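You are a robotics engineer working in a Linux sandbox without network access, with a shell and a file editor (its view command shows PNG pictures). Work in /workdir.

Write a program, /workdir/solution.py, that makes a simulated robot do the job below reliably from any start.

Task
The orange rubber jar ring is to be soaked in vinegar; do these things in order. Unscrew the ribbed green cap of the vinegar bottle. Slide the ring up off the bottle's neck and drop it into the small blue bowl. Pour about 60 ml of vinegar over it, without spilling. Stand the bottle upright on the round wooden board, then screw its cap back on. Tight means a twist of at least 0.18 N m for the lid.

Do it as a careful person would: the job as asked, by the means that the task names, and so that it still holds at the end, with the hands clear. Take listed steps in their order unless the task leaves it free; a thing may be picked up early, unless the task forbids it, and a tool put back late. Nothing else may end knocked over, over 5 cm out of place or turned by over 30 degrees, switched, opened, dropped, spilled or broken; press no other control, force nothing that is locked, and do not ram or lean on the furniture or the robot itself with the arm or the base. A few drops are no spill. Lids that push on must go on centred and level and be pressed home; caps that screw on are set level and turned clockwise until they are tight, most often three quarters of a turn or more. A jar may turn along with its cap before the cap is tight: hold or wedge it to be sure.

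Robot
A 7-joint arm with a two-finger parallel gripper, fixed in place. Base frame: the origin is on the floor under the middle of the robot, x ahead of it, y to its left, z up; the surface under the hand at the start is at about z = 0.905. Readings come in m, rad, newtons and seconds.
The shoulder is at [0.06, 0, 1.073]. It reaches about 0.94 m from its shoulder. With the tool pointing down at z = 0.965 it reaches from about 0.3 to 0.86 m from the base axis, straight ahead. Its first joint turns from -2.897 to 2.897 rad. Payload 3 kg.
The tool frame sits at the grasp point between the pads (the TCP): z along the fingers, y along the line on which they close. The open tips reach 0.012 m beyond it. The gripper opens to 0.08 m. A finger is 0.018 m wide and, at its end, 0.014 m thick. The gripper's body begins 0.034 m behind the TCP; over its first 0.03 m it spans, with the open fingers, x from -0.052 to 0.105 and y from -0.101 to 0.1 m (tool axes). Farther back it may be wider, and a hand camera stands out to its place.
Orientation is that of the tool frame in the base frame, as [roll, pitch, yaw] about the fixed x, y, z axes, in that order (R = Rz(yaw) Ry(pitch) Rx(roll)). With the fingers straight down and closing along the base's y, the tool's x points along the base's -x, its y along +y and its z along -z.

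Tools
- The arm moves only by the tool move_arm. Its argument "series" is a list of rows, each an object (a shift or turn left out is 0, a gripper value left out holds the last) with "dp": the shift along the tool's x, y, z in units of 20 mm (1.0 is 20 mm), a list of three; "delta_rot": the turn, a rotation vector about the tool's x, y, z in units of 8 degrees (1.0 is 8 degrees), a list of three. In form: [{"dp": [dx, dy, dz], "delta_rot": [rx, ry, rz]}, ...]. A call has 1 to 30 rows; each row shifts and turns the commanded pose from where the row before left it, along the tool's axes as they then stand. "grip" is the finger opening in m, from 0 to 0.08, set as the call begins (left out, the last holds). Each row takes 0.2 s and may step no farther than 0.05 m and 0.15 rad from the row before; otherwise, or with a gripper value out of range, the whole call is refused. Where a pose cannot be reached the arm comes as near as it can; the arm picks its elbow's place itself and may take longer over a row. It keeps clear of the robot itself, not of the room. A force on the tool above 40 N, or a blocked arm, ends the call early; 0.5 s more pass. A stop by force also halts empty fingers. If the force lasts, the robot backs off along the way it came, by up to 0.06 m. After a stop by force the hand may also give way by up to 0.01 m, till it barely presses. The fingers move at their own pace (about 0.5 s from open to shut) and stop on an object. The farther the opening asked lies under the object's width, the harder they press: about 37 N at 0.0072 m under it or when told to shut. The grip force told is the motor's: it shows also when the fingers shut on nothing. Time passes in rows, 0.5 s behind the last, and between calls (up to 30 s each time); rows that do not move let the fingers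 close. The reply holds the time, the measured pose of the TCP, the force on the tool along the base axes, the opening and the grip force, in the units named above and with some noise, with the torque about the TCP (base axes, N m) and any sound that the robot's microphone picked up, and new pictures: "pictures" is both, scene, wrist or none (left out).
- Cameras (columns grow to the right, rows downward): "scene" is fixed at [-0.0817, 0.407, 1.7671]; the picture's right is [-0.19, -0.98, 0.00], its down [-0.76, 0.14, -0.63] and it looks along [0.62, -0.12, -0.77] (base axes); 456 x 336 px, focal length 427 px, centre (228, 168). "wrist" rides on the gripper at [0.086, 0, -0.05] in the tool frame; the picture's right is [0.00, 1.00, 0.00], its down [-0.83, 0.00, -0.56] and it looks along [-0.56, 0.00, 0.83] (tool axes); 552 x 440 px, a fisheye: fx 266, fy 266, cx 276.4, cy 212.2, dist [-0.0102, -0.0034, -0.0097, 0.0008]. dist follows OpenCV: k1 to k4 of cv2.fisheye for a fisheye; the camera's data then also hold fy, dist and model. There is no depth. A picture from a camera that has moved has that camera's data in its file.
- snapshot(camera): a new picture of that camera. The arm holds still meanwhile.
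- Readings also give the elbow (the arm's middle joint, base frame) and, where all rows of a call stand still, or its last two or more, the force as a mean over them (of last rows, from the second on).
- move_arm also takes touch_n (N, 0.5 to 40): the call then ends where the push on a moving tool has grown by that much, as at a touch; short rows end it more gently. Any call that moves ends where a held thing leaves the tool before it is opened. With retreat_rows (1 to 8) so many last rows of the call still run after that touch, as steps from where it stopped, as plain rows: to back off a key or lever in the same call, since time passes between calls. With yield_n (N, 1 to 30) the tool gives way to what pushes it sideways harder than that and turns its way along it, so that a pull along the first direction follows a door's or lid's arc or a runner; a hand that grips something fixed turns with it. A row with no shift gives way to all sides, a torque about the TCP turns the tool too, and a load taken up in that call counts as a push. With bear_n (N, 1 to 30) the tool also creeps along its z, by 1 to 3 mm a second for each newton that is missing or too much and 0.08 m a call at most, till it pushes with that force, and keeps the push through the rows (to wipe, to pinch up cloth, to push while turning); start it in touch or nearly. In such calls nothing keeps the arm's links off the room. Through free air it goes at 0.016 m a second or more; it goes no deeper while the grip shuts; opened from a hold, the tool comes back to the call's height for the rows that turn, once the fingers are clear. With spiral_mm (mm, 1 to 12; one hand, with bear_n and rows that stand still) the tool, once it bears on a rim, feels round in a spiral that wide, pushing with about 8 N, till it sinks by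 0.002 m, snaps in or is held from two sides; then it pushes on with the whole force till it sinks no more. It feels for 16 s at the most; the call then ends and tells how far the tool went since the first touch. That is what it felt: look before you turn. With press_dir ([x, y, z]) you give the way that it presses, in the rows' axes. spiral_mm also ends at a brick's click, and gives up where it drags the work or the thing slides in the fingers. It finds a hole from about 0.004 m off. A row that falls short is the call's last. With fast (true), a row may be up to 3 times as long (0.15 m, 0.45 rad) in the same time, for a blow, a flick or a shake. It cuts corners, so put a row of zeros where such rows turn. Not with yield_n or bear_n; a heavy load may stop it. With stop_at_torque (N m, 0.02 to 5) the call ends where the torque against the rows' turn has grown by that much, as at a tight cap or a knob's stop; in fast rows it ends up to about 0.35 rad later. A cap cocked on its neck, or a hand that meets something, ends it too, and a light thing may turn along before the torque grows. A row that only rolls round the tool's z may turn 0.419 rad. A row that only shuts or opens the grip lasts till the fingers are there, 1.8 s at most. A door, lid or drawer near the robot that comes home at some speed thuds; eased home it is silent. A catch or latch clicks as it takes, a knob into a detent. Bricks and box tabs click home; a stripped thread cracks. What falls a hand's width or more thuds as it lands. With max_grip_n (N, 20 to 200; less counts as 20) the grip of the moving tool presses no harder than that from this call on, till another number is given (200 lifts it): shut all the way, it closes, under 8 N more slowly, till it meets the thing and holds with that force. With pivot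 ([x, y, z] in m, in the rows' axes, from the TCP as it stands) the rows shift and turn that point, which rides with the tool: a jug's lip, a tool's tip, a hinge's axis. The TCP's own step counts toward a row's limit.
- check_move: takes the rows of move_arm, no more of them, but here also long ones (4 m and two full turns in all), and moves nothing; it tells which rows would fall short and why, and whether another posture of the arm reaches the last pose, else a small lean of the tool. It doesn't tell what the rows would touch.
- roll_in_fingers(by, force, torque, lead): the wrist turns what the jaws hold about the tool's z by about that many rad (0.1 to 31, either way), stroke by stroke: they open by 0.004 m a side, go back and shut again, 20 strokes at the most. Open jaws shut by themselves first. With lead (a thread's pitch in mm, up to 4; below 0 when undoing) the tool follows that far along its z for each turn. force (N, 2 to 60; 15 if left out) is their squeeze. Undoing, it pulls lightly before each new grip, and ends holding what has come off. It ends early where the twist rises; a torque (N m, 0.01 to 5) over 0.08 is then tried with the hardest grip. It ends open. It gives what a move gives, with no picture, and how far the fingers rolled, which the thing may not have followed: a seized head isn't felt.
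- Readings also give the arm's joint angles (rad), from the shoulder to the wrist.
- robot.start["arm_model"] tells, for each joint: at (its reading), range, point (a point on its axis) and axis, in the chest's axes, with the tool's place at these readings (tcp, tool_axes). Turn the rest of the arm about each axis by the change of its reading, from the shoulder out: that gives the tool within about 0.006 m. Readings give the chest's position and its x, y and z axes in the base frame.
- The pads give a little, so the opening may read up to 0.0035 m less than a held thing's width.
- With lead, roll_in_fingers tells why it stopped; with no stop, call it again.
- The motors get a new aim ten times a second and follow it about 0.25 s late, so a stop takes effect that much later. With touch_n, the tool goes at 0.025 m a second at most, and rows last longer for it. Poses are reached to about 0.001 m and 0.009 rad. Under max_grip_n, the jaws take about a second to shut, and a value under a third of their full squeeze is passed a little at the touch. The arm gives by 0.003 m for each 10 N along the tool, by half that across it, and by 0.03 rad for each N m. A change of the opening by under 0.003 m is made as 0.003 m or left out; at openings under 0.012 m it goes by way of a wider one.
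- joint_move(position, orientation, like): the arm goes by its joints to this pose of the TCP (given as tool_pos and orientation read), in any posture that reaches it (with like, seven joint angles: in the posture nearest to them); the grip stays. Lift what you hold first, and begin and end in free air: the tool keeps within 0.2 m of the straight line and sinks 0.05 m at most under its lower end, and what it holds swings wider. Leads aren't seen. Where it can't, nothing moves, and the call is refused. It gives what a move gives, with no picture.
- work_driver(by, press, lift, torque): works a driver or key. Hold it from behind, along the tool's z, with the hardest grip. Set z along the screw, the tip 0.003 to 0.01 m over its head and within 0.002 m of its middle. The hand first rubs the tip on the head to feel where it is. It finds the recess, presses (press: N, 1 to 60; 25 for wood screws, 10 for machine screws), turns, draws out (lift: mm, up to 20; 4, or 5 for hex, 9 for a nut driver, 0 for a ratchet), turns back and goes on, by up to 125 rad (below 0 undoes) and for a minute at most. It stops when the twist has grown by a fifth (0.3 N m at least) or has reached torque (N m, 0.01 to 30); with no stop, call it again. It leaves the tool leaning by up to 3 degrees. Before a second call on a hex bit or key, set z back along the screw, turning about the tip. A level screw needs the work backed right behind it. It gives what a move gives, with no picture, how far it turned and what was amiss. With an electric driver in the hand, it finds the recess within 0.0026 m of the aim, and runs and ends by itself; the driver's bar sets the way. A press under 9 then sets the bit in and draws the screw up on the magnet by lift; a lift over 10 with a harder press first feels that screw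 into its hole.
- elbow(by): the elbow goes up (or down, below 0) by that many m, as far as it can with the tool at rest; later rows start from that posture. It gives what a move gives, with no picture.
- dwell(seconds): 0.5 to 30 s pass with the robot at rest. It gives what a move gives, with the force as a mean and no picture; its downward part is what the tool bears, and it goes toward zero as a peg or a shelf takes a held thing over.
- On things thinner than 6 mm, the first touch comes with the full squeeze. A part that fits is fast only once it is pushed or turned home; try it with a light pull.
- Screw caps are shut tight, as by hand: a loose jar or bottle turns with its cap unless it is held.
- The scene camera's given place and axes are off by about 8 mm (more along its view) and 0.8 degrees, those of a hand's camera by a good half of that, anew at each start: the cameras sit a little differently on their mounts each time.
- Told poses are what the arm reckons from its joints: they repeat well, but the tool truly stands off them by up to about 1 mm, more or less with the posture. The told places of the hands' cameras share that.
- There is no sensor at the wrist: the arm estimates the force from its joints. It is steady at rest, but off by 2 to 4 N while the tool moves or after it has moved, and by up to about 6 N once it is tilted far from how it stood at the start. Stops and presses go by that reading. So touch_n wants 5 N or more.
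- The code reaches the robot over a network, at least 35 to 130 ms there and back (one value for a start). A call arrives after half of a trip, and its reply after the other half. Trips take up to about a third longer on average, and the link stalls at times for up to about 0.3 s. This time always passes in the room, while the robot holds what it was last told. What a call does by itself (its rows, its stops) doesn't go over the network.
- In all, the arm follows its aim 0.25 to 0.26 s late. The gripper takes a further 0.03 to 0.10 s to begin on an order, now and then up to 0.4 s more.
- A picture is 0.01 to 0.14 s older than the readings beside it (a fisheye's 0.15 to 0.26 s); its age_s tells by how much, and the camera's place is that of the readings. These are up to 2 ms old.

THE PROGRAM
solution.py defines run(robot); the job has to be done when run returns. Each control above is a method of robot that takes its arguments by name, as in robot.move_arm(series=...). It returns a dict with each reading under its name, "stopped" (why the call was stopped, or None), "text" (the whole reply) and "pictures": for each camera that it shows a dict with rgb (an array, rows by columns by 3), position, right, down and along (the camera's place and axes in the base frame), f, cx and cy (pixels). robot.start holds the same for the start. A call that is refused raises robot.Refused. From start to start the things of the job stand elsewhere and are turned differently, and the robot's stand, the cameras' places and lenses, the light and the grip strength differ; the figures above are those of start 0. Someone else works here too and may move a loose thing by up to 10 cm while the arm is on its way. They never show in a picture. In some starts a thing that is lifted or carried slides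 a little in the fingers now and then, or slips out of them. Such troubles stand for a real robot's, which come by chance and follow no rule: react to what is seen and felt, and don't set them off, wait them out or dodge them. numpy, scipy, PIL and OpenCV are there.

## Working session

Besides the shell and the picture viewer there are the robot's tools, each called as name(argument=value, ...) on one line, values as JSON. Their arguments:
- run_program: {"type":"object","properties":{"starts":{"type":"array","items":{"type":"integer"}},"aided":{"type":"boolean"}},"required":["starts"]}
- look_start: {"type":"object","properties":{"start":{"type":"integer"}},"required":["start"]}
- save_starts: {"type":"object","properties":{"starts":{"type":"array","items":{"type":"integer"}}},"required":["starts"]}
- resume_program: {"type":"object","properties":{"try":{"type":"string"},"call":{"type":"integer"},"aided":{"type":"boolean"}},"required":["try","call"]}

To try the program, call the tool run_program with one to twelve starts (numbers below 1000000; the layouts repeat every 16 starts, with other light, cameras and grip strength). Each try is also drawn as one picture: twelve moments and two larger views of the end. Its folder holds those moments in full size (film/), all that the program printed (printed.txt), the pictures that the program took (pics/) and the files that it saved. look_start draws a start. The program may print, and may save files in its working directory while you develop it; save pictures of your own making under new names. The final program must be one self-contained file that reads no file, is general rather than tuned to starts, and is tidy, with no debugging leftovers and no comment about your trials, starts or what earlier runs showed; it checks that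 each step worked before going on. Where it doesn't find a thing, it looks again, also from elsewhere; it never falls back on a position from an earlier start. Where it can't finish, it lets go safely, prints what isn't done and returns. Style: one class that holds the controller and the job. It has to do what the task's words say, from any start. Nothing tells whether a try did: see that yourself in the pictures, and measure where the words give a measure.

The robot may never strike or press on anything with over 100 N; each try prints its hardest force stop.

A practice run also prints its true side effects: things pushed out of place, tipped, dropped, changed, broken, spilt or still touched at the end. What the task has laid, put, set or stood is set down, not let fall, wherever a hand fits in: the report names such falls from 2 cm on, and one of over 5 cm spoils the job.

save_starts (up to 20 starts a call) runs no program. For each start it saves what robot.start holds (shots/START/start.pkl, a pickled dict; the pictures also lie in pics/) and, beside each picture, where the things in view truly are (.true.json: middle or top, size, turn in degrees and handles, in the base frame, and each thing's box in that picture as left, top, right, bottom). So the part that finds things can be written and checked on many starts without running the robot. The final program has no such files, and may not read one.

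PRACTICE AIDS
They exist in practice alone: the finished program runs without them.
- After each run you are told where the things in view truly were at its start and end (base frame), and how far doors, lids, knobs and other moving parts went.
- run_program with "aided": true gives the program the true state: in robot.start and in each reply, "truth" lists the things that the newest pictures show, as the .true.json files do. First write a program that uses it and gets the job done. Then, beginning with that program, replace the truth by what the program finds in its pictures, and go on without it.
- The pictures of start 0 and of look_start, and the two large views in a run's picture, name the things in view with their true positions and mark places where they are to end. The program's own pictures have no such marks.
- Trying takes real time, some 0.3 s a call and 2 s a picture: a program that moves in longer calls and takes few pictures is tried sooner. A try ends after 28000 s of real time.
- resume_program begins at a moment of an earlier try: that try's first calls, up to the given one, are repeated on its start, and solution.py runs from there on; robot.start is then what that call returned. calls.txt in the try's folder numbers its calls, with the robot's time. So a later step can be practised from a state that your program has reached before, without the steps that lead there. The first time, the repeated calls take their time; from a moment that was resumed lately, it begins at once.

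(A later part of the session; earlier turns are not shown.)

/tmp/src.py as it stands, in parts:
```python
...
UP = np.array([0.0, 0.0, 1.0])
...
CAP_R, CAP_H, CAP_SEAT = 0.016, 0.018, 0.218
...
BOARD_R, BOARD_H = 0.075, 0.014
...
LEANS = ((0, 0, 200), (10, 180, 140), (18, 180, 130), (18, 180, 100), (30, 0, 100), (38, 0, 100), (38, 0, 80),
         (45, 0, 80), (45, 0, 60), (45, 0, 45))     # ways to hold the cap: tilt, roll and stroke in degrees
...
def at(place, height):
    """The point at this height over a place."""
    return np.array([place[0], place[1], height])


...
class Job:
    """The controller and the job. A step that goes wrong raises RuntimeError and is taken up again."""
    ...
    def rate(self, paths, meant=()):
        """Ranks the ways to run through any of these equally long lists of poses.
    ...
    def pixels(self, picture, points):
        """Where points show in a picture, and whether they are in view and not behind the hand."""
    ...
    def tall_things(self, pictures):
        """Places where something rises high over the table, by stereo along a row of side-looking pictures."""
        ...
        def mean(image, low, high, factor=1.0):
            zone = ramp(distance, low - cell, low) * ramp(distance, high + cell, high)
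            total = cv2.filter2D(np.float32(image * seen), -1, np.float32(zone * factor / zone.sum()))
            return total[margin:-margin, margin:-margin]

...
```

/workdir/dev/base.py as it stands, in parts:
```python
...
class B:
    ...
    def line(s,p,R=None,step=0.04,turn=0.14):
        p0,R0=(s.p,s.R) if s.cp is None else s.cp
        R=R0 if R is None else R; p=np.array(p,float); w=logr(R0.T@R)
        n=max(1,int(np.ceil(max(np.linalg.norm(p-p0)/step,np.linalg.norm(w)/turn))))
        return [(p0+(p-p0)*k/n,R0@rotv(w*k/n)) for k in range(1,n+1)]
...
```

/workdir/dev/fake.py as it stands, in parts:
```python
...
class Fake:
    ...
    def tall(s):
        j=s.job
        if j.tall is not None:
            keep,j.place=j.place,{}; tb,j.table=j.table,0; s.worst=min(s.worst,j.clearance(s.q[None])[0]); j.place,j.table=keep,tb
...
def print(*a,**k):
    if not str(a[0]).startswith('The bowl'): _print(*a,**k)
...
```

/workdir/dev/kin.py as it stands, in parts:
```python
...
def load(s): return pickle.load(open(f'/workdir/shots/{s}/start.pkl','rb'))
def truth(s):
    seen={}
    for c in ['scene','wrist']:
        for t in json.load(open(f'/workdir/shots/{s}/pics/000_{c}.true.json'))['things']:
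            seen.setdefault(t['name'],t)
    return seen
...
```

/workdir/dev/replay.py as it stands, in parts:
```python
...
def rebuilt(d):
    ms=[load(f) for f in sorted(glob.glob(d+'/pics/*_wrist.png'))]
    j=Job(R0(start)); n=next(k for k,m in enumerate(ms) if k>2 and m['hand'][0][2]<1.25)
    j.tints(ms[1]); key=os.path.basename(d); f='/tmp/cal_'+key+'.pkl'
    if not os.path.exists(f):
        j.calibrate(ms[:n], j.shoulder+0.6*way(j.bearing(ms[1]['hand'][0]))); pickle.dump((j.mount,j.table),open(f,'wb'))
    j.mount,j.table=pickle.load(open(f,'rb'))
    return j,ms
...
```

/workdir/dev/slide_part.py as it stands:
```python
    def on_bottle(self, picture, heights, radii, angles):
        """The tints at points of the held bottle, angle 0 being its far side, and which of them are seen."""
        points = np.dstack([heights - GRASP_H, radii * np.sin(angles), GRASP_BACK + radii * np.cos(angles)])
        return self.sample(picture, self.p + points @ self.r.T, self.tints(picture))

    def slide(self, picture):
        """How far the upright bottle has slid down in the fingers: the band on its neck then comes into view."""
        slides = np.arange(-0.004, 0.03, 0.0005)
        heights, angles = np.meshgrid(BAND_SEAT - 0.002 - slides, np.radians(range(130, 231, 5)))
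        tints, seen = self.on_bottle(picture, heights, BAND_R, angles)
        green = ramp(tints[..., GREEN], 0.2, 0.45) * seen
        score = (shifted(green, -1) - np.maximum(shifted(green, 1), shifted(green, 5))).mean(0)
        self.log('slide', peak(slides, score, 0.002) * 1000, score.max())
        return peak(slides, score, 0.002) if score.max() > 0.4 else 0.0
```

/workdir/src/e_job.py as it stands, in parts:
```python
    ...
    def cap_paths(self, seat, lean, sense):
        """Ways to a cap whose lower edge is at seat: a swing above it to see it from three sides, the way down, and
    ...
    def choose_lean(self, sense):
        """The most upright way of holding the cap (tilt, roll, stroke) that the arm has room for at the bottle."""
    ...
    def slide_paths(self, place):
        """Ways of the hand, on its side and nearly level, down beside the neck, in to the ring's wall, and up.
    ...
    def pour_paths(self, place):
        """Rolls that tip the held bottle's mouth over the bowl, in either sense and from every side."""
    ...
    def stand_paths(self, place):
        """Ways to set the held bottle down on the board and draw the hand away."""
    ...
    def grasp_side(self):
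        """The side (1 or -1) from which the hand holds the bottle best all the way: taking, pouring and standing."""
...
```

View /tmp/m.png

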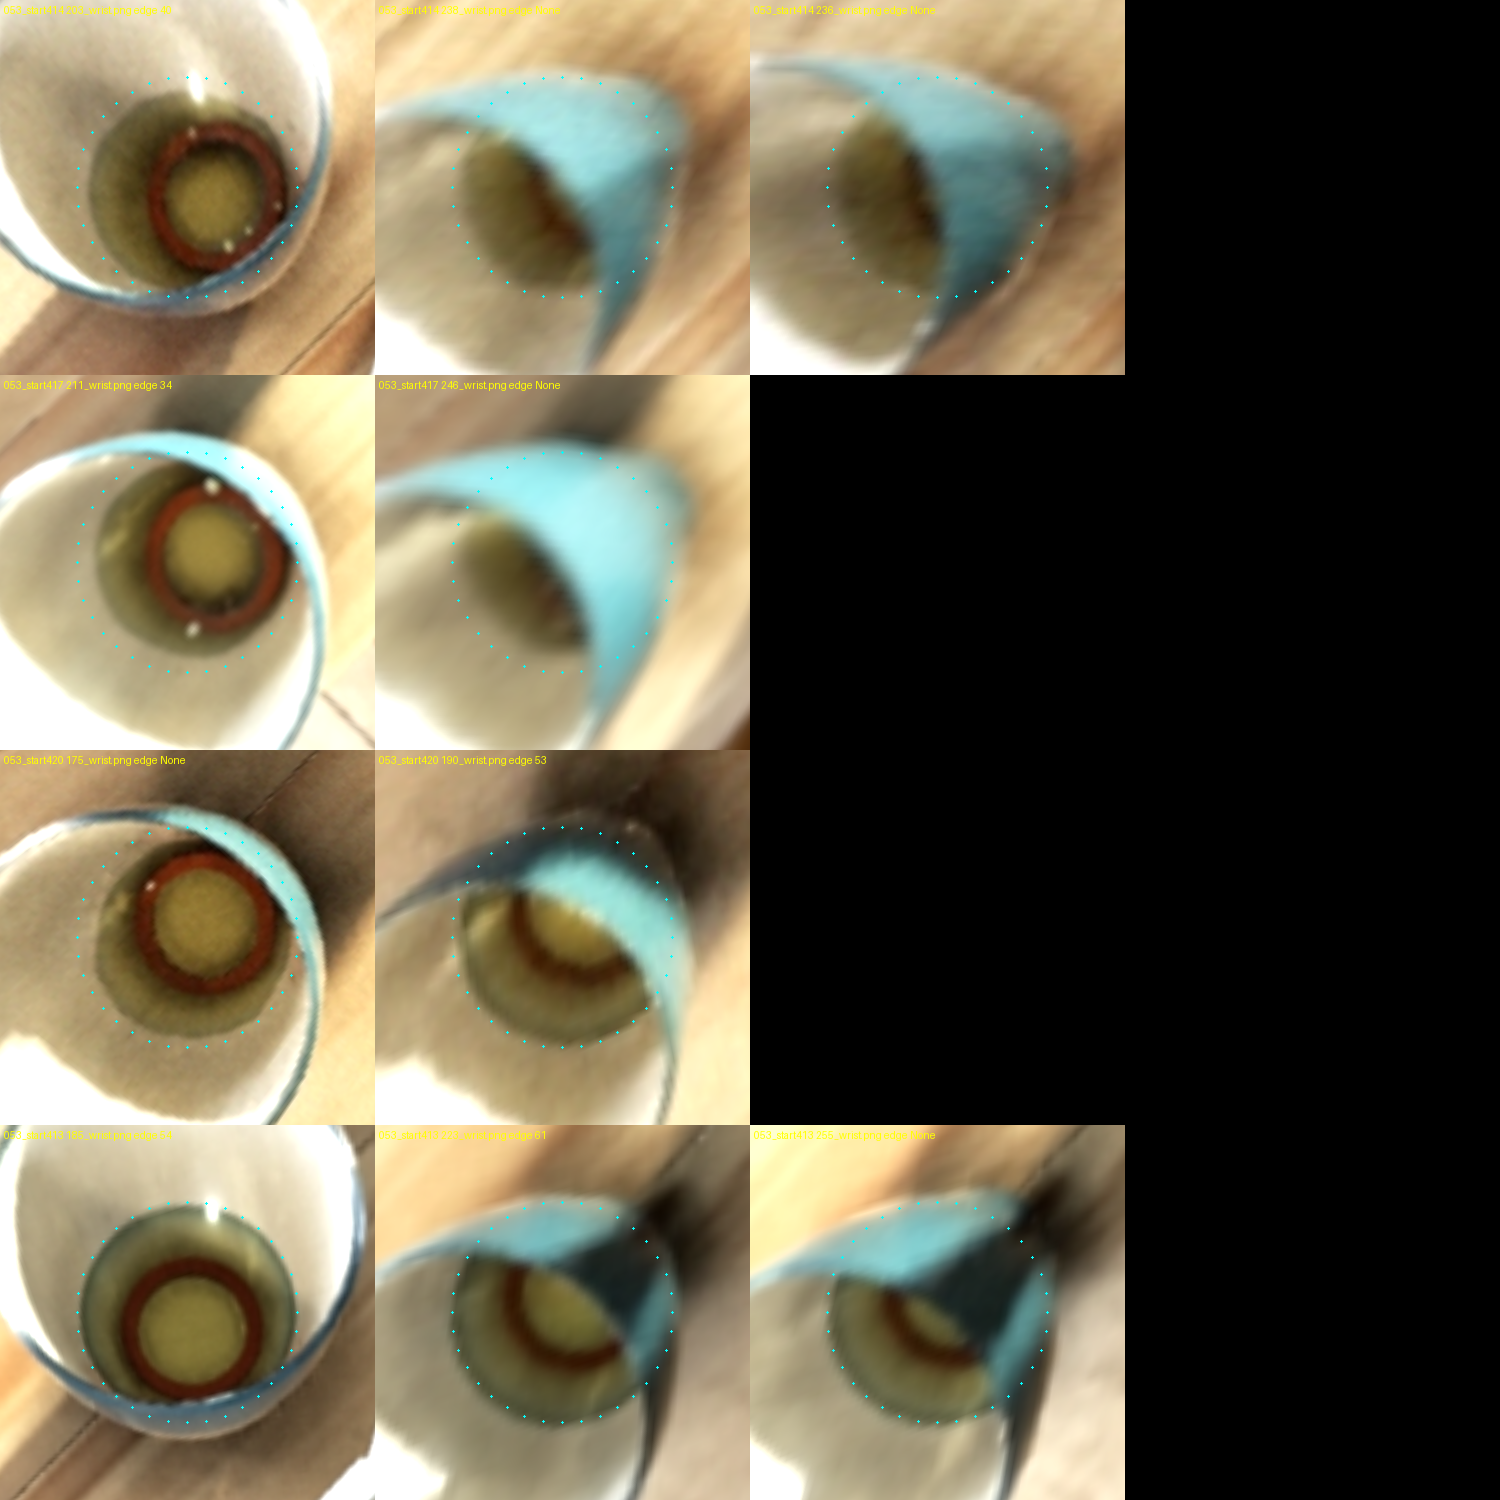

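```bash
cd /workdir/dev; cat t_tall.py; cat vis.py | head -60; head -5 ../runs/053_start423/calls.txt | cut -c1-300; tail -12 ../runs/053_start423/calls.txt | cut -c1-260; ls -d ../runs/*start{7,23,39,55,71,119,215,231,311,343,407,423} 2>/dev/null; ls ../shots | tr '\n' ' '
```

```text
from vis import *
import time
cal=pickle.load(open('cal.pkl','rb')); ims=[]
for run,(m,tb,bare) in cal.items():
    j,P=job(run); j.mount=m; j.table=tb
    W=[p for i,c,p,t in P if c=='wrist']; t0=time.time()
    C=j.tall_things(W[4:10]); print(run,len(C),time.time()-t0)
    g=level_grid(np.array([0.55,0.1,tb]),0.9,0.004)
    acc=np.zeros(g.shape); n=np.zeros(g.shape[:2])+1e-6
    for p in W[:10]:
        c,s=j.sample(p,g); acc+=c*s[...,None]; n+=s
    im=np.ascontiguousarray((acc/n[...,None])[...,::-1].astype(np.uint8))
    px=lambda p:(int((p[1]-0.1+0.9)/0.004),int((p[0]-0.55+0.9)/0.004))
    for p in bare[::3]: cv2.circle(im,px(p),1,(255,255,255),-1)
    for p in j.debug[::3]: cv2.circle(im,px(p),0,(255,0,0),-1)
    for p in C: cv2.circle(im,px(p),3,(0,int(np.clip((p[2]-1.0)*600,0,255)),255),-1)
    cv2.circle(im,px([0.06,0]),6,(0,255,0),2); cv2.putText(im,run[-2:],(4,20),0,0.7,(0,255,255),2)
    ims.append(im)
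mont(ims,'/tmp/a.png',4,1)
"""Loads the sources for offline vision work."""
import sys,glob; sys.path.insert(0,'/workdir/dev')
from data import *
from mont import mont
import kin
src=''.join(open(f).read() for f in ['/workdir/src/a_head.py','/workdir/src/b_motion.py','/workdir/src/c_plan.py']+sorted(glob.glob('/workdir/src/d[0-9]_*.py')))
exec(compile(src,'src','exec'),globals())
open('/tmp/src.py','w').write(src)
np.set_printoptions(precision=4,suppress=True,linewidth=200)
class R0:
    def __init__(s,start): s.start=start
def job(run):
    C=calls(run); j=Job(R0(C[0][2])); out=[]
    for i,cam,p,t,last in pics(run):
        j.note(last)
        out.append((i,cam,j.tagged(p) if cam=='wrist' else p,t))
    return j,out
1 2.5 s joint_move
2 3.5 s move_arm
3 6.4 s joint_move
4 7.4 s move_arm
5 10.3 s joint_move
275 406.2 s move_arm
276 407.0 s move_arm
277 407.8 s move_arm
278 408.6 s move_arm
279 410.4 s move_arm
280 411.2 s move_arm
281 412.1 s move_arm
282 413.6 s move_arm
283 414.5 s move_arm
284 415.7 s move_arm
285 416.7 s move_arm
286 417.8 s move_arm
../runs/013_start7
../runs/014_start7
../runs/015_start23
../runs/016_start39
../runs/019_start39
../runs/020_start39
../runs/022_start39
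../runs/026_start55
../runs/030_start71
../runs/044_start119
../runs/047_start311
../runs/049_start343
../runs/051_start343
../runs/052_start407
../runs/053_start423
0 1 10 11 12 13 14 15 2 200 201 202 203 204 205 206 207 208 209 210 211 212 213 214 215 216 217 218 219 220 221 222 223 224 225 226 227 228 229 230 231 232 233 234 235 236 237 238 239 3 4 5 6 7 8 9 
```

```bash
cd /workdir/dev; cat data.py; cat kin.py | head -40; ls ../runs/051_start343 ../runs/044_start119; ls ../shots/215 ../shots/215/pics; python3 - <<'E'
import json,glob
for f in glob.glob('/workdir/shots/215/pics/*true.json'):
    for t in json.load(open(f)) if isinstance(json.load(open(f)),list) else json.load(open(f)).get('things',[]): print(f[-22:],str(t)[:230])
E
```

```text
import pickle, numpy as np, glob
def calls(run): return pickle.load(open(f'/workdir/runs/{run}/calls.pkl','rb'))
def pics(run):
    """(call index, picture, truth dict, last readings)"""
    out=[]; last=None
    for i,(n,kw,o) in enumerate(calls(run)):
        if 'tool_pos' in o: last=o
        for cam,p in (o.get('pictures') or {}).items():
            out.append((i,cam,p,{t['name']:t for t in o.get('truth') or []},last))
    return out
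import numpy as np, pickle, json
from scipy.spatial.transform import Rotation as Rot
def load(s): return pickle.load(open(f'/workdir/shots/{s}/start.pkl','rb'))
def truth(s):
    seen={}
    for c in ['scene','wrist']:
        for t in json.load(open(f'/workdir/shots/{s}/pics/000_{c}.true.json'))['things']:
            seen.setdefault(t['name'],t)
    return seen
if __name__=='__main__':
    for s in range(16):
        d=load(s); t=truth(s)
        R=Rot.from_euler('xyz',d['orientation']).as_matrix(); p=np.array(d['tool_pos'])
        w=d['pictures']['wrist']
        out=[]
        for n in ['condiment bottle','small bowl','round cheese board']:
            c=np.array(t[n]['centre'][:2])-[0.06,0]
            out.append((round(float(np.hypot(*c)),3),round(float(np.degrees(np.arctan2(c[1],c[0]))))))
        b,w_,o=[np.array(t[n]['centre'][:2]) for n in ['condiment bottle','small bowl','round cheese board']]
        print(s,out,'d bot-bowl %.3f bot-board %.3f bowl-board %.3f'%(np.linalg.norm(b-w_),np.linalg.norm(b-o),np.linalg.norm(w_-o)),(R.T@(w['position']-p)).round(3),(R.T@w['along']).round(2),w['cx'],w['cy'], d['arm_model']['range'][6])
../runs/044_start119:
calls.pkl
calls.txt
film
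film.png
notes.pkl
pics
printed.txt
solution.py

../runs/051_start343:
calls.pkl
calls.txt
film
film.png
notes.pkl
pics
printed.txt
solution.py
../shots/215:
pics
start.pkl

../shots/215/pics:
000_scene.json
000_scene.png
000_scene.true.json
000_wrist.json
000_wrist.png
000_wrist.true.json
cs/000_wrist.true.json {'name': 'condiment bottle', 'centre': [0.622, 0.069, 1.021], 'size': [0.066, 0.066, 0.233], 'yaw': 131.0, 'tilt': 0, 'foot_top_z': [0.905, 1.138], 'box': [387, 222, 453, 314]}
cs/000_wrist.true.json {'name': 'rubber jar seal', 'centre': [0.622, 0.069, 1.077], 'size': [0.06, 0.06, 0.003], 'yaw': 131.0, 'tilt': 0, 'foot_top_z': [1.076, 1.079], 'box': [419, 275, 446, 298]}
cs/000_wrist.true.json {'name': 'small bowl', 'centre': [0.699, 0.221, 0.938], 'size': [0.13, 0.13, 0.066], 'yaw': 53.0, 'tilt': 0, 'foot_top_z': [0.905, 0.971], 'box': [431, 243, 473, 288]}
cs/000_wrist.true.json {'name': 'round cheese board', 'centre': [0.733, -0.294, 0.912], 'size': [0.15, 0.15, 0.014], 'yaw': -7.0, 'tilt': 0, 'foot_top_z': [0.905, 0.919], 'box': [222, 245, 283, 291]}
cs/000_wrist.true.json {'name': 'lilac bunch', 'centre': [0.476, -0.552, 1.231], 'size': [0.554, 0.459, 0.624], 'yaw': 135.0, 'tilt': 0, 'foot_top_z': [0.919, 1.543], 'box': [-11, 130, 180, 419]}
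cs/000_scene.true.json {'name': 'condiment bottle', 'centre': [0.622, 0.069, 1.021], 'size': [0.066, 0.066, 0.233], 'yaw': 131.0, 'tilt': 0, 'foot_top_z': [0.905, 1.138], 'box': [237, 209, 260, 232]}
cs/000_scene.true.json {'name': 'rubber jar seal', 'centre': [0.622, 0.069, 1.077], 'size': [0.06, 0.06, 0.003], 'yaw': 131.0, 'tilt': 0, 'foot_top_z': [1.076, 1.079], 'box': [239, 206, 261, 228]}
cs/000_scene.true.json {'name': 'small bowl', 'centre': [0.699, 0.221, 0.938], 'size': [0.13, 0.13, 0.066], 'yaw': 53.0, 'tilt': 0, 'foot_top_z': [0.905, 0.971], 'box': [243, 252, 286, 298]}
cs/000_scene.true.json {'name': 'round cheese board', 'centre': [0.733, -0.294, 0.912], 'size': [0.15, 0.15, 0.014], 'yaw': -7.0, 'tilt': 0, 'foot_top_z': [0.905, 0.919], 'box': [128, 145, 172, 188]}
cs/000_scene.true.json {'name': 'lilac bunch', 'centre': [0.476, -0.552, 1.231], 'size': [0.554, 0.459, 0.624], 'yaw': 135.0, 'tilt': 0, 'foot_top_z': [0.919, 1.543], 'box': [1, 0, 205, 84]}
```

View /workdir/runs/053_start423/film.png

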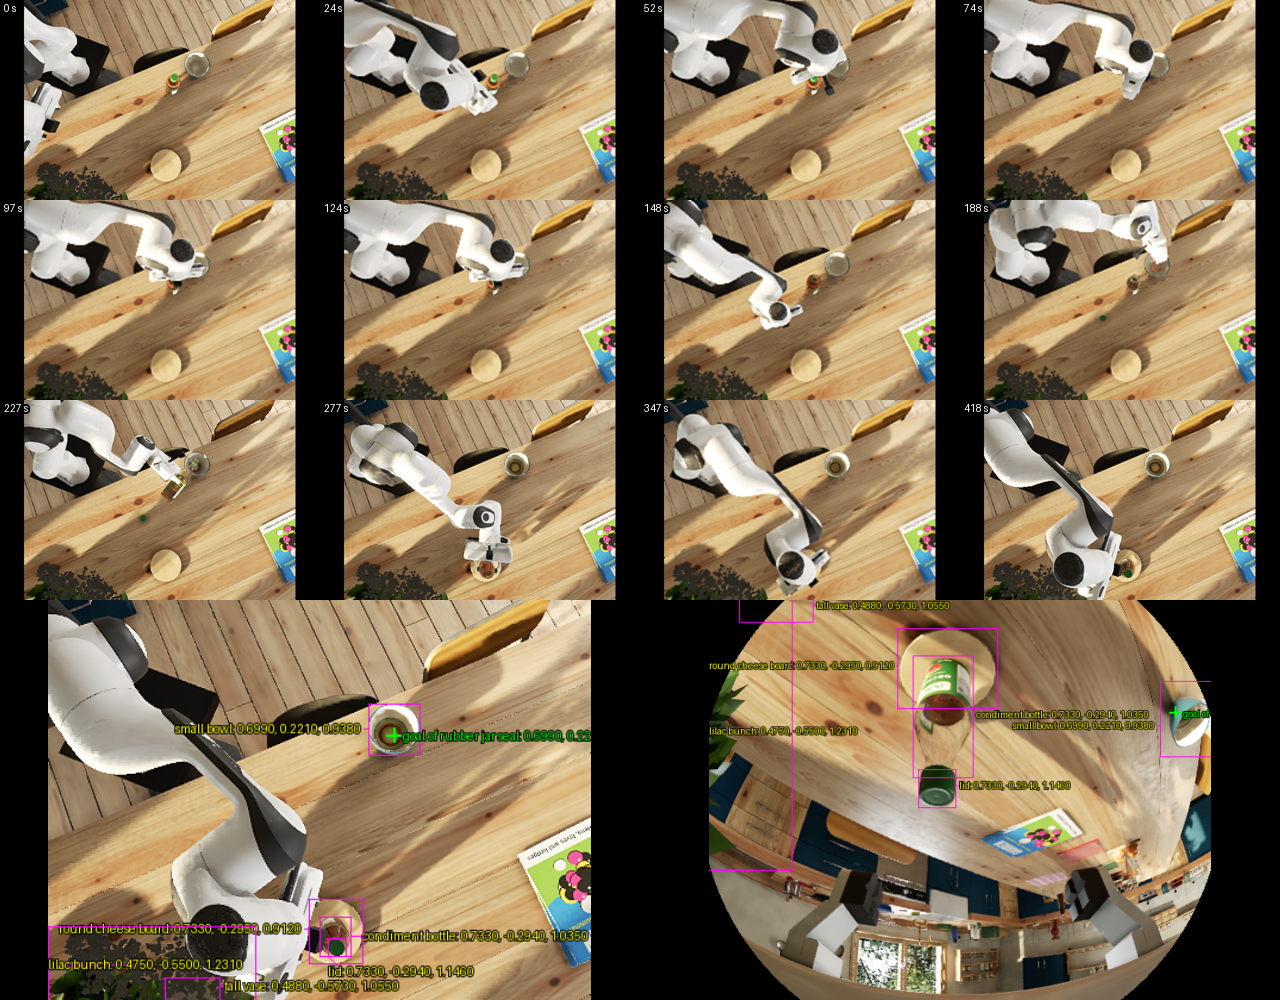

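```bash
cd /workdir/dev; cat > t_lilac.py <<'E'
import sys,glob,numpy as np,cv2
from PIL import Image
rows=[]
for run in sys.argv[1:]:
    fs=sorted(glob.glob(f'/workdir/runs/{run}/film/*.png')); ims=[np.array(Image.open(f).convert('RGB')) for f in fs]
    print(run,ims[0].shape,[f.split('_')[-1][:-4] for f in fs])
    H,W=ims[0].shape[:2]
    crop=lambda im:im[int(H*0.75):,:int(W*0.45)]
    g=[crop(im).mean(2).astype(np.float32) for im in ims]
    print('  mean |diff| to frame 0, left part',[round(float(np.abs(x-g[0])[:,:int(W*0.2)].mean()),1) for x in g])
    rows.append(np.hstack([cv2.resize(np.uint8(np.clip(128+2*(g[k]-g[0]),0,255)),None,fx=2,fy=2) for k in (1,9,10,11)]))
Image.fromarray(np.vstack(rows)).save('/tmp/m.png')
E
python3 t_lilac.py 053_start423 052_start407 051_start343
```

```text
053_start423 (400, 640, 3) ['0s', '24s', '52s', '74s', '97s', '124s', '148s', '188s', '227s', '277s', '347s', '418s']
  mean |diff| to frame 0, left part [0.0, 4.6, 4.4, 5.6, 5.2, 5.2, 5.6, 4.6, 2.2, 2.4, 7.5, 6.8]
052_start407 (400, 640, 3) ['0s', '23s', '48s', '76s', '98s', '123s', '158s', '195s', '230s', '289s', '361s', '445s']
  mean |diff| to frame 0, left part [0.0, 6.9, 6.8, 6.8, 6.8, 6.8, 6.7, 0.5, 6.7, 0.9, 6.9, 1.0]
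051_start343 (400, 640, 3) ['0s', '24s', '52s', '83s', '108s', '137s', '170s', '213s', '263s', '317s', '392s', '463s']
  mean |diff| to frame 0, left part [0.0, 1.9, 1.9, 1.9, 1.9, 1.9, 1.9, 1.9, 1.9, 0.5, 1.9, 0.1]
```

View /tmp/m.png

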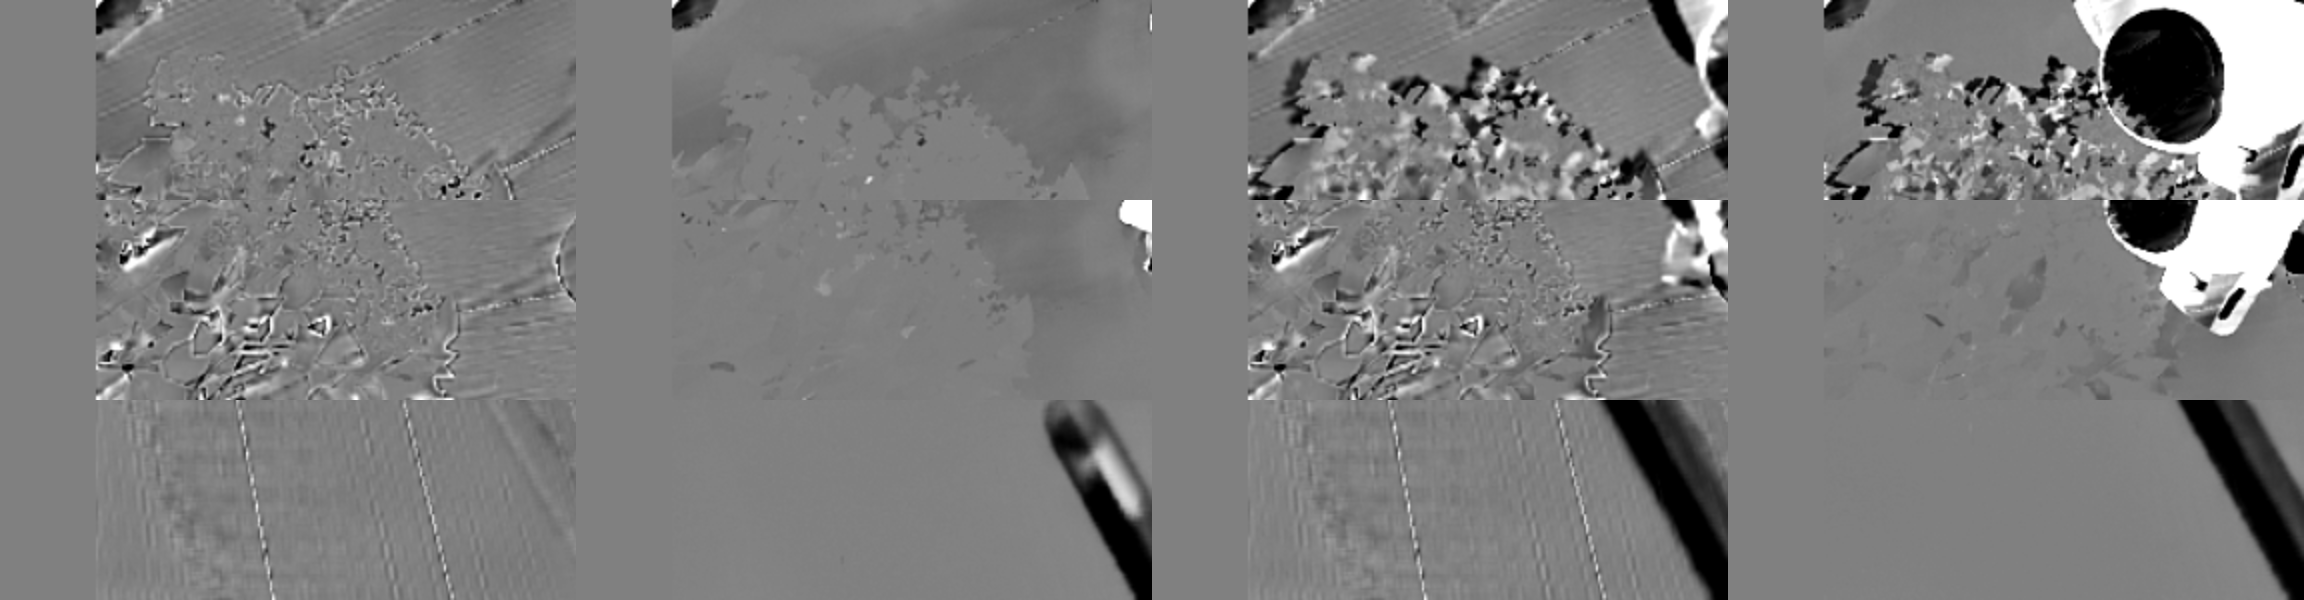

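```bash
cd /workdir/dev; cat > t_lilac2.py <<'E'
from replay import *
exec(compile('class Job(Job):\n'+open('/workdir/src/e_job.py').read(),'e','exec'),globals())
ims=[]
for name in sys.argv[1:]:
    d='/workdir/runs/'+name
    j,ms=rebuilt(d); n=next(k for k,m in enumerate(ms) if k>2 and m['hand'][0][2]<1.25)
    sl=[m for m in ms[:n] if abs(np.degrees(np.arccos(-m['hand'][1][2,2]))-30)<2 and m['hand'][0][2]>1.25][:6]
    j.place={'bottle':at([0.622,0.069],j.table)}
    j.tall=j.tall_things(sl); C=j.tall.data
    j.place={'bottle':at([0.733,-0.294],j.table+BOARD_H),'board':at([0.733,-0.294],j.table),'bowl':at([0.699,0.221],j.table)}
    print(name,len(sl),len(C),'nearest tall cells to board',np.sort(np.linalg.norm(C[:,:2]-[0.733,-0.294],axis=1))[:4].round(2))
    for lean in np.radians(LEANS):
        paths=j.cap_paths(j.place['bottle']+UP*CAP_SEAT,lean,-1); rk=j.rate(paths,('bottle',))
        t=j.tall; j.tall=None; r0=j.rate(paths,('bottle',)); j.tall=t
        print('  ',np.degrees(lean).round(),rk and (round(rk[0][0],2),rk[0][1]),'without tall',r0 and (round(r0[0][0],2),r0[0][1]))
    im=np.full((450,450,3),255,np.uint8); px=lambda p:(int((0.2-p[1])/0.0025),int((1.1-p[0])/0.0025))
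    for p in C: cv2.circle(im,px(p),5,(0,int(np.clip((p[2]-1.0)*500,0,255)),255),-1)
    cv2.circle(im,px([0.733,-0.294]),30,(0,0,0),1); cv2.circle(im,px([0.488,-0.573]),20,(255,0,0),2); cv2.circle(im,px([0.06,0]),8,(0,160,0),2)
    for m in ms[-26:]:
        p,r,_=m['hand']; cv2.line(im,px(p),px(p-0.25*r[:,2]),(120,120,120),1); cv2.circle(im,px(p-0.25*r[:,2]),22,(160,160,160),1)
    cv2.putText(im,name,(4,20),0,0.6,(0,0,0),1); ims.append(im)
cv2.imwrite('/tmp/m.png',np.hstack(ims))
E
python3 t_lilac2.py 053_start423 052_start407 051_start343 047_start311
```

```text
053_start423 6 45 nearest tall cells to board [0.2  0.21 0.21 0.22]Traceback (most recent call last):
  File "/workdir/dev/t_lilac2.py", line 13, in <module>
    paths=j.cap_paths(j.place['bottle']+UP*CAP_SEAT,lean,-1); rk=j.rate(paths,('bottle',))
          ^^^^^^^^^^^
AttributeError: 'Job' object has no attribute 'cap_paths'
```

```bash
cd /workdir/dev; sed -i "s|^exec(compile('class Job(Job).*|exec(compile('class Full:\\\\n'+open('/workdir/src/e_job.py').read(),'e','exec'),globals())\nfor k_,v_ in vars(Full).items():\n    if callable(v_): setattr(Job,k_,v_)|" t_lilac2.py; head -5 t_lilac2.py; python3 t_lilac2.py 053_start423 052_start407 051_start343 047_start311 | sed 's/np\.float64//g; s/np\.int64//g'
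```

```text
from replay import *
exec(compile('class Full:\n'+open('/workdir/src/e_job.py').read(),'e','exec'),globals())
for k_,v_ in vars(Full).items():
    if callable(v_): setattr(Job,k_,v_)
ims=[]
053_start423 6 45 nearest tall cells to board [0.2  0.21 0.21 0.22]
   [  0.   0. 200.] [] without tall []
   [ 10. 180. 140.] ((3.04), (8)) without tall ((3.0), (8))
   [ 18. 180. 130.] ((1.21), (7)) without tall ((0.89), (8))
   [ 18. 180. 100.] ((0.85), (6)) without tall ((0.63), (8))
   [ 30.   0. 100.] ((1.37), (3)) without tall ((0.79), (4))
   [ 38.   0. 100.] ((1.18), (2)) without tall ((0.72), (4))
   [38.  0. 80.] ((0.74), (1)) without tall ((0.58), (4))
   [45.  0. 80.] ((0.8), (1)) without tall ((0.59), (3))
   [45.  0. 60.] ((0.66), (0)) without tall ((0.58), (2))
   [45.  0. 45.] ((0.59), (0)) without tall ((0.56), (1))
052_start407 6 26 nearest tall cells to board [0.2  0.2  0.21 0.23]
   [  0.   0. 200.] [] without tall []
   [ 10. 180. 140.] ((2.62), (8)) without tall ((2.58), (8))
   [ 18. 180. 130.] ((1.1), (7)) without tall ((0.87), (8))
   [ 18. 180. 100.] ((0.78), (6)) without tall ((0.62), (8))
   [ 30.   0. 100.] ((0.98), (3)) without tall ((0.78), (4))
   [ 38.   0. 100.] ((0.92), (3)) without tall ((0.72), (4))
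   [38.  0. 80.] ((0.67), (2)) without tall ((0.58), (4))
   [45.  0. 80.] ((0.69), (2)) without tall ((0.6), (3))
   [45.  0. 60.] ((0.64), (0)) without tall ((0.59), (2))
   [45.  0. 45.] ((0.6), (0)) without tall ((0.57), (1))
051_start343 6 34 nearest tall cells to board [0.21 0.21 0.23 0.23]
   [  0.   0. 200.] [] without tall []
   [ 10. 180. 140.] ((3.26), (8)) without tall ((3.23), (8))
   [ 18. 180. 130.] ((1.19), (7)) without tall ((0.9), (8))
   [ 18. 180. 100.] ((0.83), (6)) without tall ((0.63), (8))
   [ 30.   0. 100.] ((1.37), (3)) without tall ((0.79), (4))
   [ 38.   0. 100.] ((1.19), (2)) without tall ((0.72), (4))
   [38.  0. 80.] ((0.73), (1)) without tall ((0.59), (4))
   [45.  0. 80.] ((0.8), (1)) without tall ((0.59), (3))
   [45.  0. 60.] ((0.66), (0)) without tall ((0.58), (2))
   [45.  0. 45.] ((0.59), (0)) without tall ((0.56), (1))
047_start311 6 37 nearest tall cells to board [0.21 0.21 0.22 0.23]
   [  0.   0. 200.] [] without tall []
   [ 10. 180. 140.] ((3.32), (8)) without tall ((3.31), (8))
   [ 18. 180. 130.] ((1.14), (7)) without tall ((0.9), (8))
   [ 18. 180. 100.] ((0.75), (7)) without tall ((0.63), (8))
   [ 30.   0. 100.] ((1.01), (3)) without tall ((0.79), (4))
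   [ 38.   0. 100.] ((0.95), (3)) without tall ((0.72), (4))
   [38.  0. 80.] ((0.66), (2)) without tall ((0.59), (4))
   [45.  0. 80.] ((0.65), (2)) without tall ((0.59), (3))
   [45.  0. 60.] ((0.59), (1)) without tall ((0.58), (2))
   [45.  0. 45.] ((0.57), (0)) without tall ((0.56), (1))
```

View /tmp/m.png

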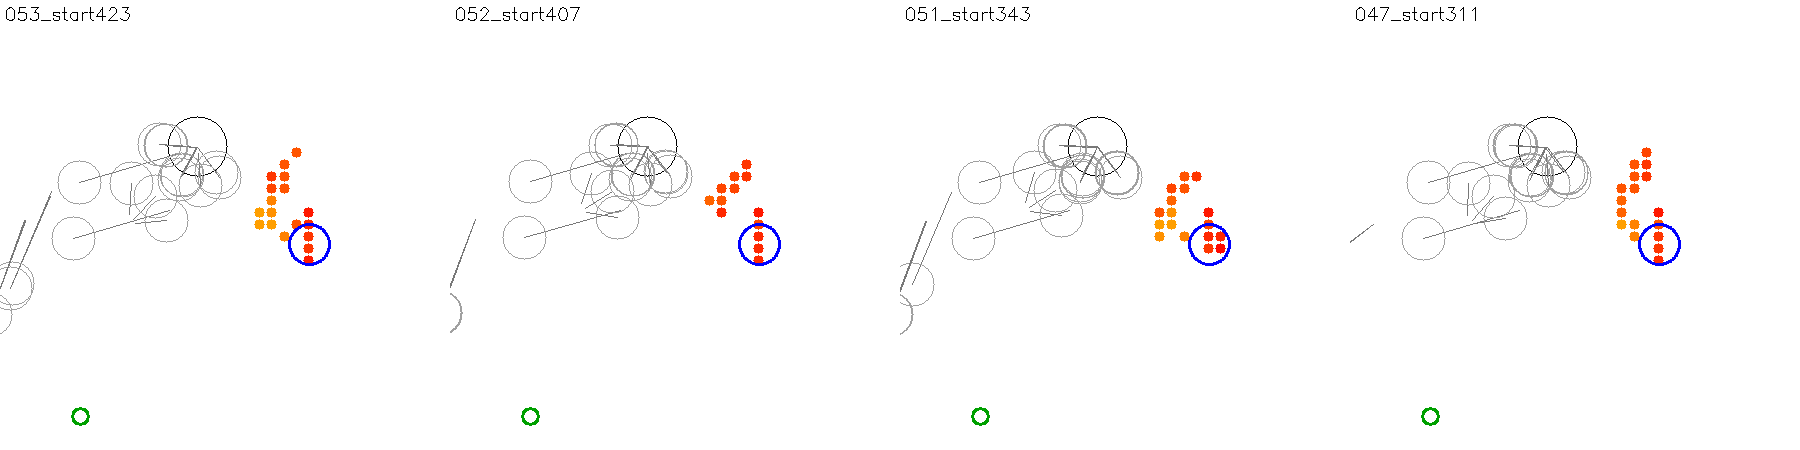

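```bash
cd /workdir/dev; cat > t_lilac3.py <<'E'
from replay import *
ims=[]
for name in sys.argv[1:]:
    d='/workdir/runs/'+name
    j,ms=rebuilt(d); n=next(k for k,m in enumerate(ms) if k>2 and m['hand'][0][2]<1.25)
    sl=[m for m in ms[:n] if abs(np.degrees(np.arccos(-m['hand'][1][2,2]))-30)<2 and m['hand'][0][2]>1.25][:6]
    j.place={'bottle':at([0.622,0.069],j.table)}
    C=j.tall_things(sl).data
    print(name,'z',np.unique(C[:,2].round(2),return_counts=True),'cam z',sl[0]['position'][2])
    for m in sl[:2]+[ms[0]]:
        im=m['rgb'].copy(); u,v,s=j.pixels(m,C[None])
        for a,b in zip(u[0],v[0]): cv2.circle(im,(int(a),int(b)),3,(255,0,0),-1)
        ims.append(im)
Image.fromarray(np.vstack([np.hstack(ims[k:k+3]) for k in range(0,len(ims),3)])).save('/tmp/m.png')
E
python3 t_lilac3.py 053_start423 052_start407
```

```text
053_start423 z (array([1.02, 1.05, 1.08, 1.11, 1.14, 1.17, 1.2 , 1.26, 1.29, 1.32]), array([4, 5, 4, 7, 7, 8, 2, 3, 2, 3])) cam z 1.2664
052_start407 z (array([1.02, 1.05, 1.08, 1.11, 1.14, 1.17, 1.2 ]), array([5, 5, 5, 3, 6, 1, 1])) cam z 1.2667
```

View /tmp/m.png

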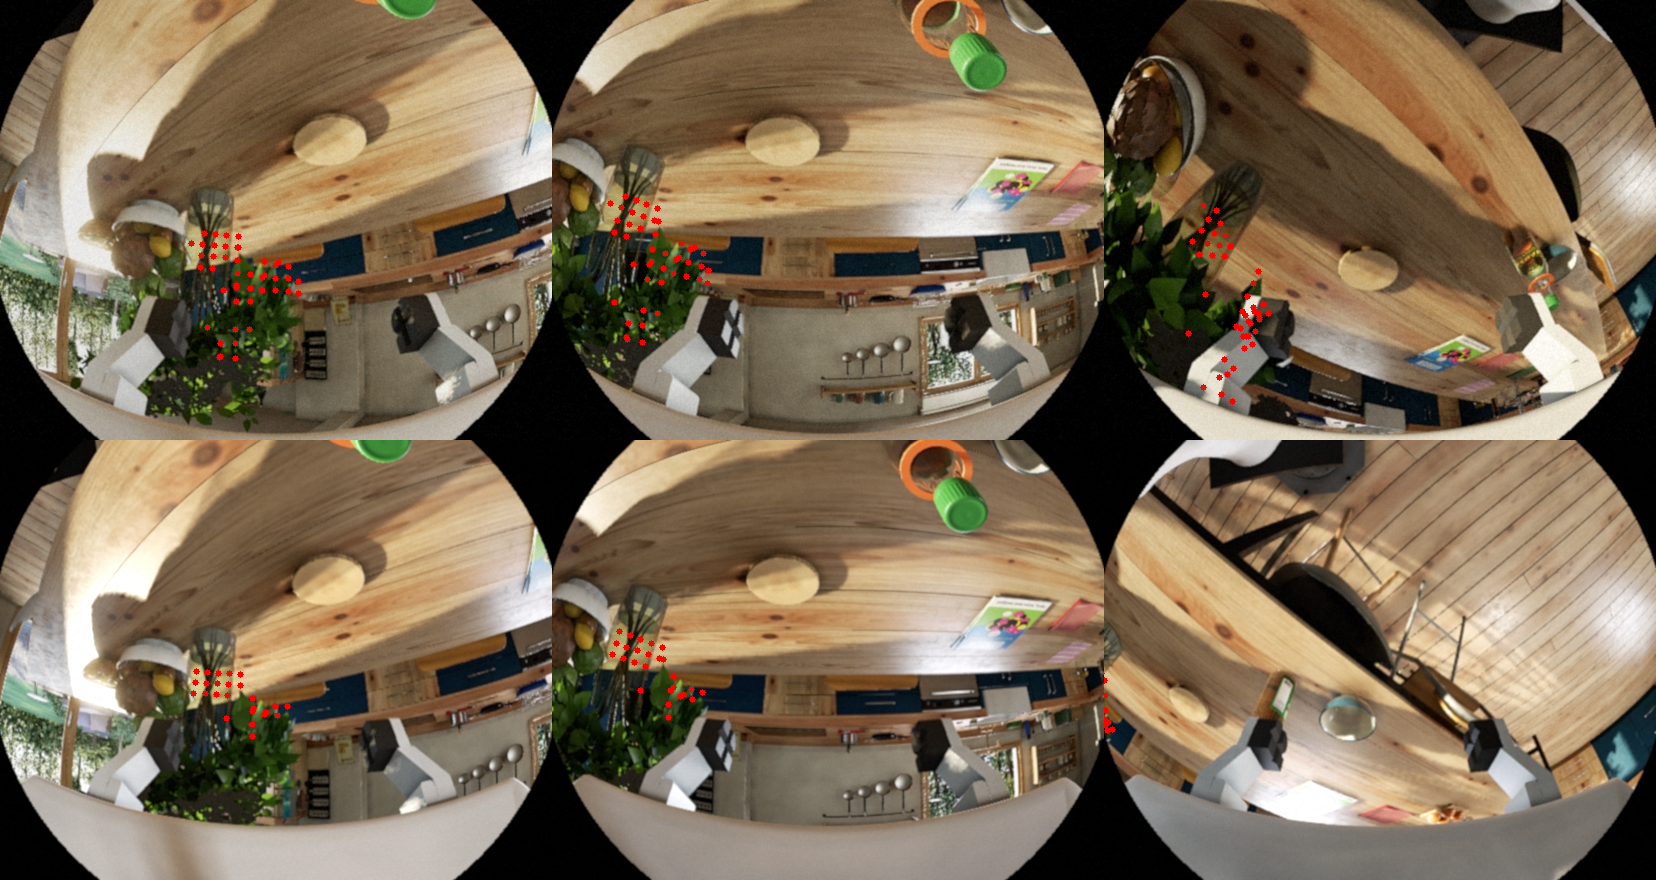

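```bash
cd /workdir/dev; cat > t_lilac4.py <<'E'
from replay import *
from multiprocessing import Pool
exec(compile('class Full:\n'+open('/workdir/src/e_job.py').read(),'e','exec'),globals())
for k_,v_ in vars(Full).items():
    if callable(v_): setattr(Job,k_,v_)
def one(d):
    cv2.setNumThreads(1)
    name=os.path.basename(d); s=int(name.split('start')[1]); t=kin.truth(s%16)
    j,ms=rebuilt(d); n=next(k for k,m in enumerate(ms) if k>2 and m['hand'][0][2]<1.25)
    sl=[m for m in ms[:n] if abs(np.degrees(np.arccos(-m['hand'][1][2,2]))-30)<2 and m['hand'][0][2]>1.25][:6]
    P={k:at(t[v]['centre'],j.table) for k,v in (('bottle','condiment bottle'),('bowl','small bowl'),('board','round cheese board'))}
    j.place=dict(P); T=j.tall_things(sl)
    if T is None: return f'{name} L{s%16} no tall'
    C=T.data; high=C[C[:,2]>j.table+0.22]
    near=min([np.linalg.norm(high[:,:2]-p[:2],axis=1).min() for p in P.values()]) if len(high) else 9
    out=f'{name} L{s%16} n{len(C)} high{len(high)} near {near:.2f}'
    if not len(high): return out
    res=[]
    for tall in (T,cKDTree(np.concatenate([C]+[high+UP*r for r in (0.1,0.2,0.3)]))):
        j.tall=tall; j.place=dict(P); j.held=None; r=[]
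        def best(paths,meant):
            rk=j.rate(paths,meant); return (round(float(rk[0][0]),2),int(rk[0][1])) if rk else None
        lean=j.choose_lean(1); r.append(('un',*np.degrees(lean).round().astype(int).tolist(),best(j.cap_paths(P['bottle']+UP*CAP_SEAT,lean,1),('bottle',))))
        r.append(('slide',best(j.slide_paths(P['bottle']),('bottle',)))); r.append(('side',j.grasp_side()))
        j.held='bottle'; r.append(('pour',best(j.pour_paths(P['bowl']),('bowl',)))); r.append(('stand',best(j.stand_paths(P['board']),('board','table')))); j.held=None
        j.place['bottle']=P['board']+UP*BOARD_H
        lean=j.choose_lean(-1); r.append(('re',*np.degrees(lean).round().astype(int).tolist(),best(j.cap_paths(j.place['bottle']+UP*CAP_SEAT,lean,-1),('bottle',))))
        res.append(r)
    return out+' '+' '.join(f'{a}->{b}' for a,b in zip(*res) if a!=b)
ds=[d for pre in sys.argv[1:] for d in sorted(glob.glob(f'/workdir/runs/{pre}*'))]
with Pool(4) as p:
    for line in p.imap(one,ds): print(line,flush=True)
E
nproc; OMP_NUM_THREADS=1 OPENBLAS_NUM_THREADS=1 timeout 570 python3 t_lilac4.py 053 052 047_start311 051_start343 2>&1 | cut -c1-300
```

```text
2
053_start412 L12 n44 high18 near 0.50 
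053_start413 L13 n57 high25 near 0.35 
053_start414 L14 n52 high18 near 0.31 
053_start415 L15 n71 high39 near 0.40 
053_start416 L0 n56 high22 near 0.42 
053_start417 L1 n48 high24 near 0.45 
053_start418 L2 n55 high20 near 0.34 
053_start419 L3 n51 high16 near 0.22 ('re', 38, 0, 80, (1.0, 6))->('re', 38, 0, 80, (1.02, 6))
053_start420 L4 n64 high25 near 0.24 
053_start421 L5 n71 high44 near 0.33 
053_start422 L6 n58 high23 near 0.29 
053_start423 L7 n45 high25 near 0.21 ('re', 18, 180, 130, (1.21, 7))->('re', 18, 180, 100, (0.9, 6))
052_start400 L0 n52 high20 near 0.43 
052_start401 L1 n73 high42 near 0.37 
052_start402 L2 n53 high14 near 0.34 
052_start403 L3 n56 high19 near 0.25 
052_start404 L4 n43 high11 near 0.29 
052_start405 L5 n61 high35 near 0.39 
052_start406 L6 n52 high18 near 0.29 
052_start407 L7 n26 high8 near 0.20 ('re', 18, 180, 130, (1.1, 7))->('re', 18, 180, 100, (0.87, 6))
052_start408 L8 n55 high26 near 0.48 
052_start409 L9 n71 high46 near 0.32 
052_start410 L10 n67 high28 near 0.25 
052_start411 L11 n102 high52 near 0.26 
047_start311 L7 n37 high17 near 0.21 ('re', 18, 180, 130, (1.14, 7))->('re', 18, 180, 130, (1.15, 7))
051_start343 L7 n34 high19 near 0.21 ('re', 18, 180, 130, (1.19, 7))->('re', 18, 180, 100, (0.91, 6))
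```

```bash
cd /workdir; cp -r src src_053; cp solution.py old/final_053.py; cat dev/ed.py; grep -n "def leave" -A4 src/e_job.py; grep -n "cKDTree(cells)" -B3 src/d1_camera.py; grep -n "0.5 \* gap" -B3 src/c_plan.py
```

```text
def sub(path, old, new, count=1):
    s=open(path).read()
    assert s.count(old)>=1, (path, old)
    assert count!=1 or s.count(old)==1, (path, old, s.count(old))
    open(path,'w').write(s.replace(old,new))
def cut(path, start, end, new):
    s=open(path).read(); a=s.index(start); b=s.index(end,a) if end else len(s)
    open(path,'w').write(s[:a]+new+s[b:])
A,B,C,D1,D2,D3,E,Z=['/workdir/src/'+f for f in 'a_head.py b_motion.py c_plan.py d1_camera.py d2_things.py d3_find.py e_job.py z_dev.py'.split()]
531:    def leave(self):
532-        self.check_standing()
533-        self.shift(0.04 * UP - 0.06 * way(self.bearing(self.p)))
534-
535-    # ------------------------------------------------------------------ the job
141-        for place, radius in ((self.place['bottle'], 0.09), (pictures[0]['hand'][0], 0.25)):
142-            cells = cells[np.linalg.norm(cells[:, :2] - place[:2], axis=1) > radius]
143-        cells = cells[(np.linalg.norm(cells[:, None] - cells, axis=2) < 0.075).sum(1) >= 4]
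144:        return cKDTree(cells) if len(cells) else None
75-        if self.tall is not None:
76-            # Stereo places these less surely, so they make a way dear long before they bar it.
77-            gap = self.tall.query(centres)[0] - radii - 0.015
78:            gaps = np.minimum(gaps, 0.012 + np.maximum(0.5 * gap, 0.1 * gap))
```

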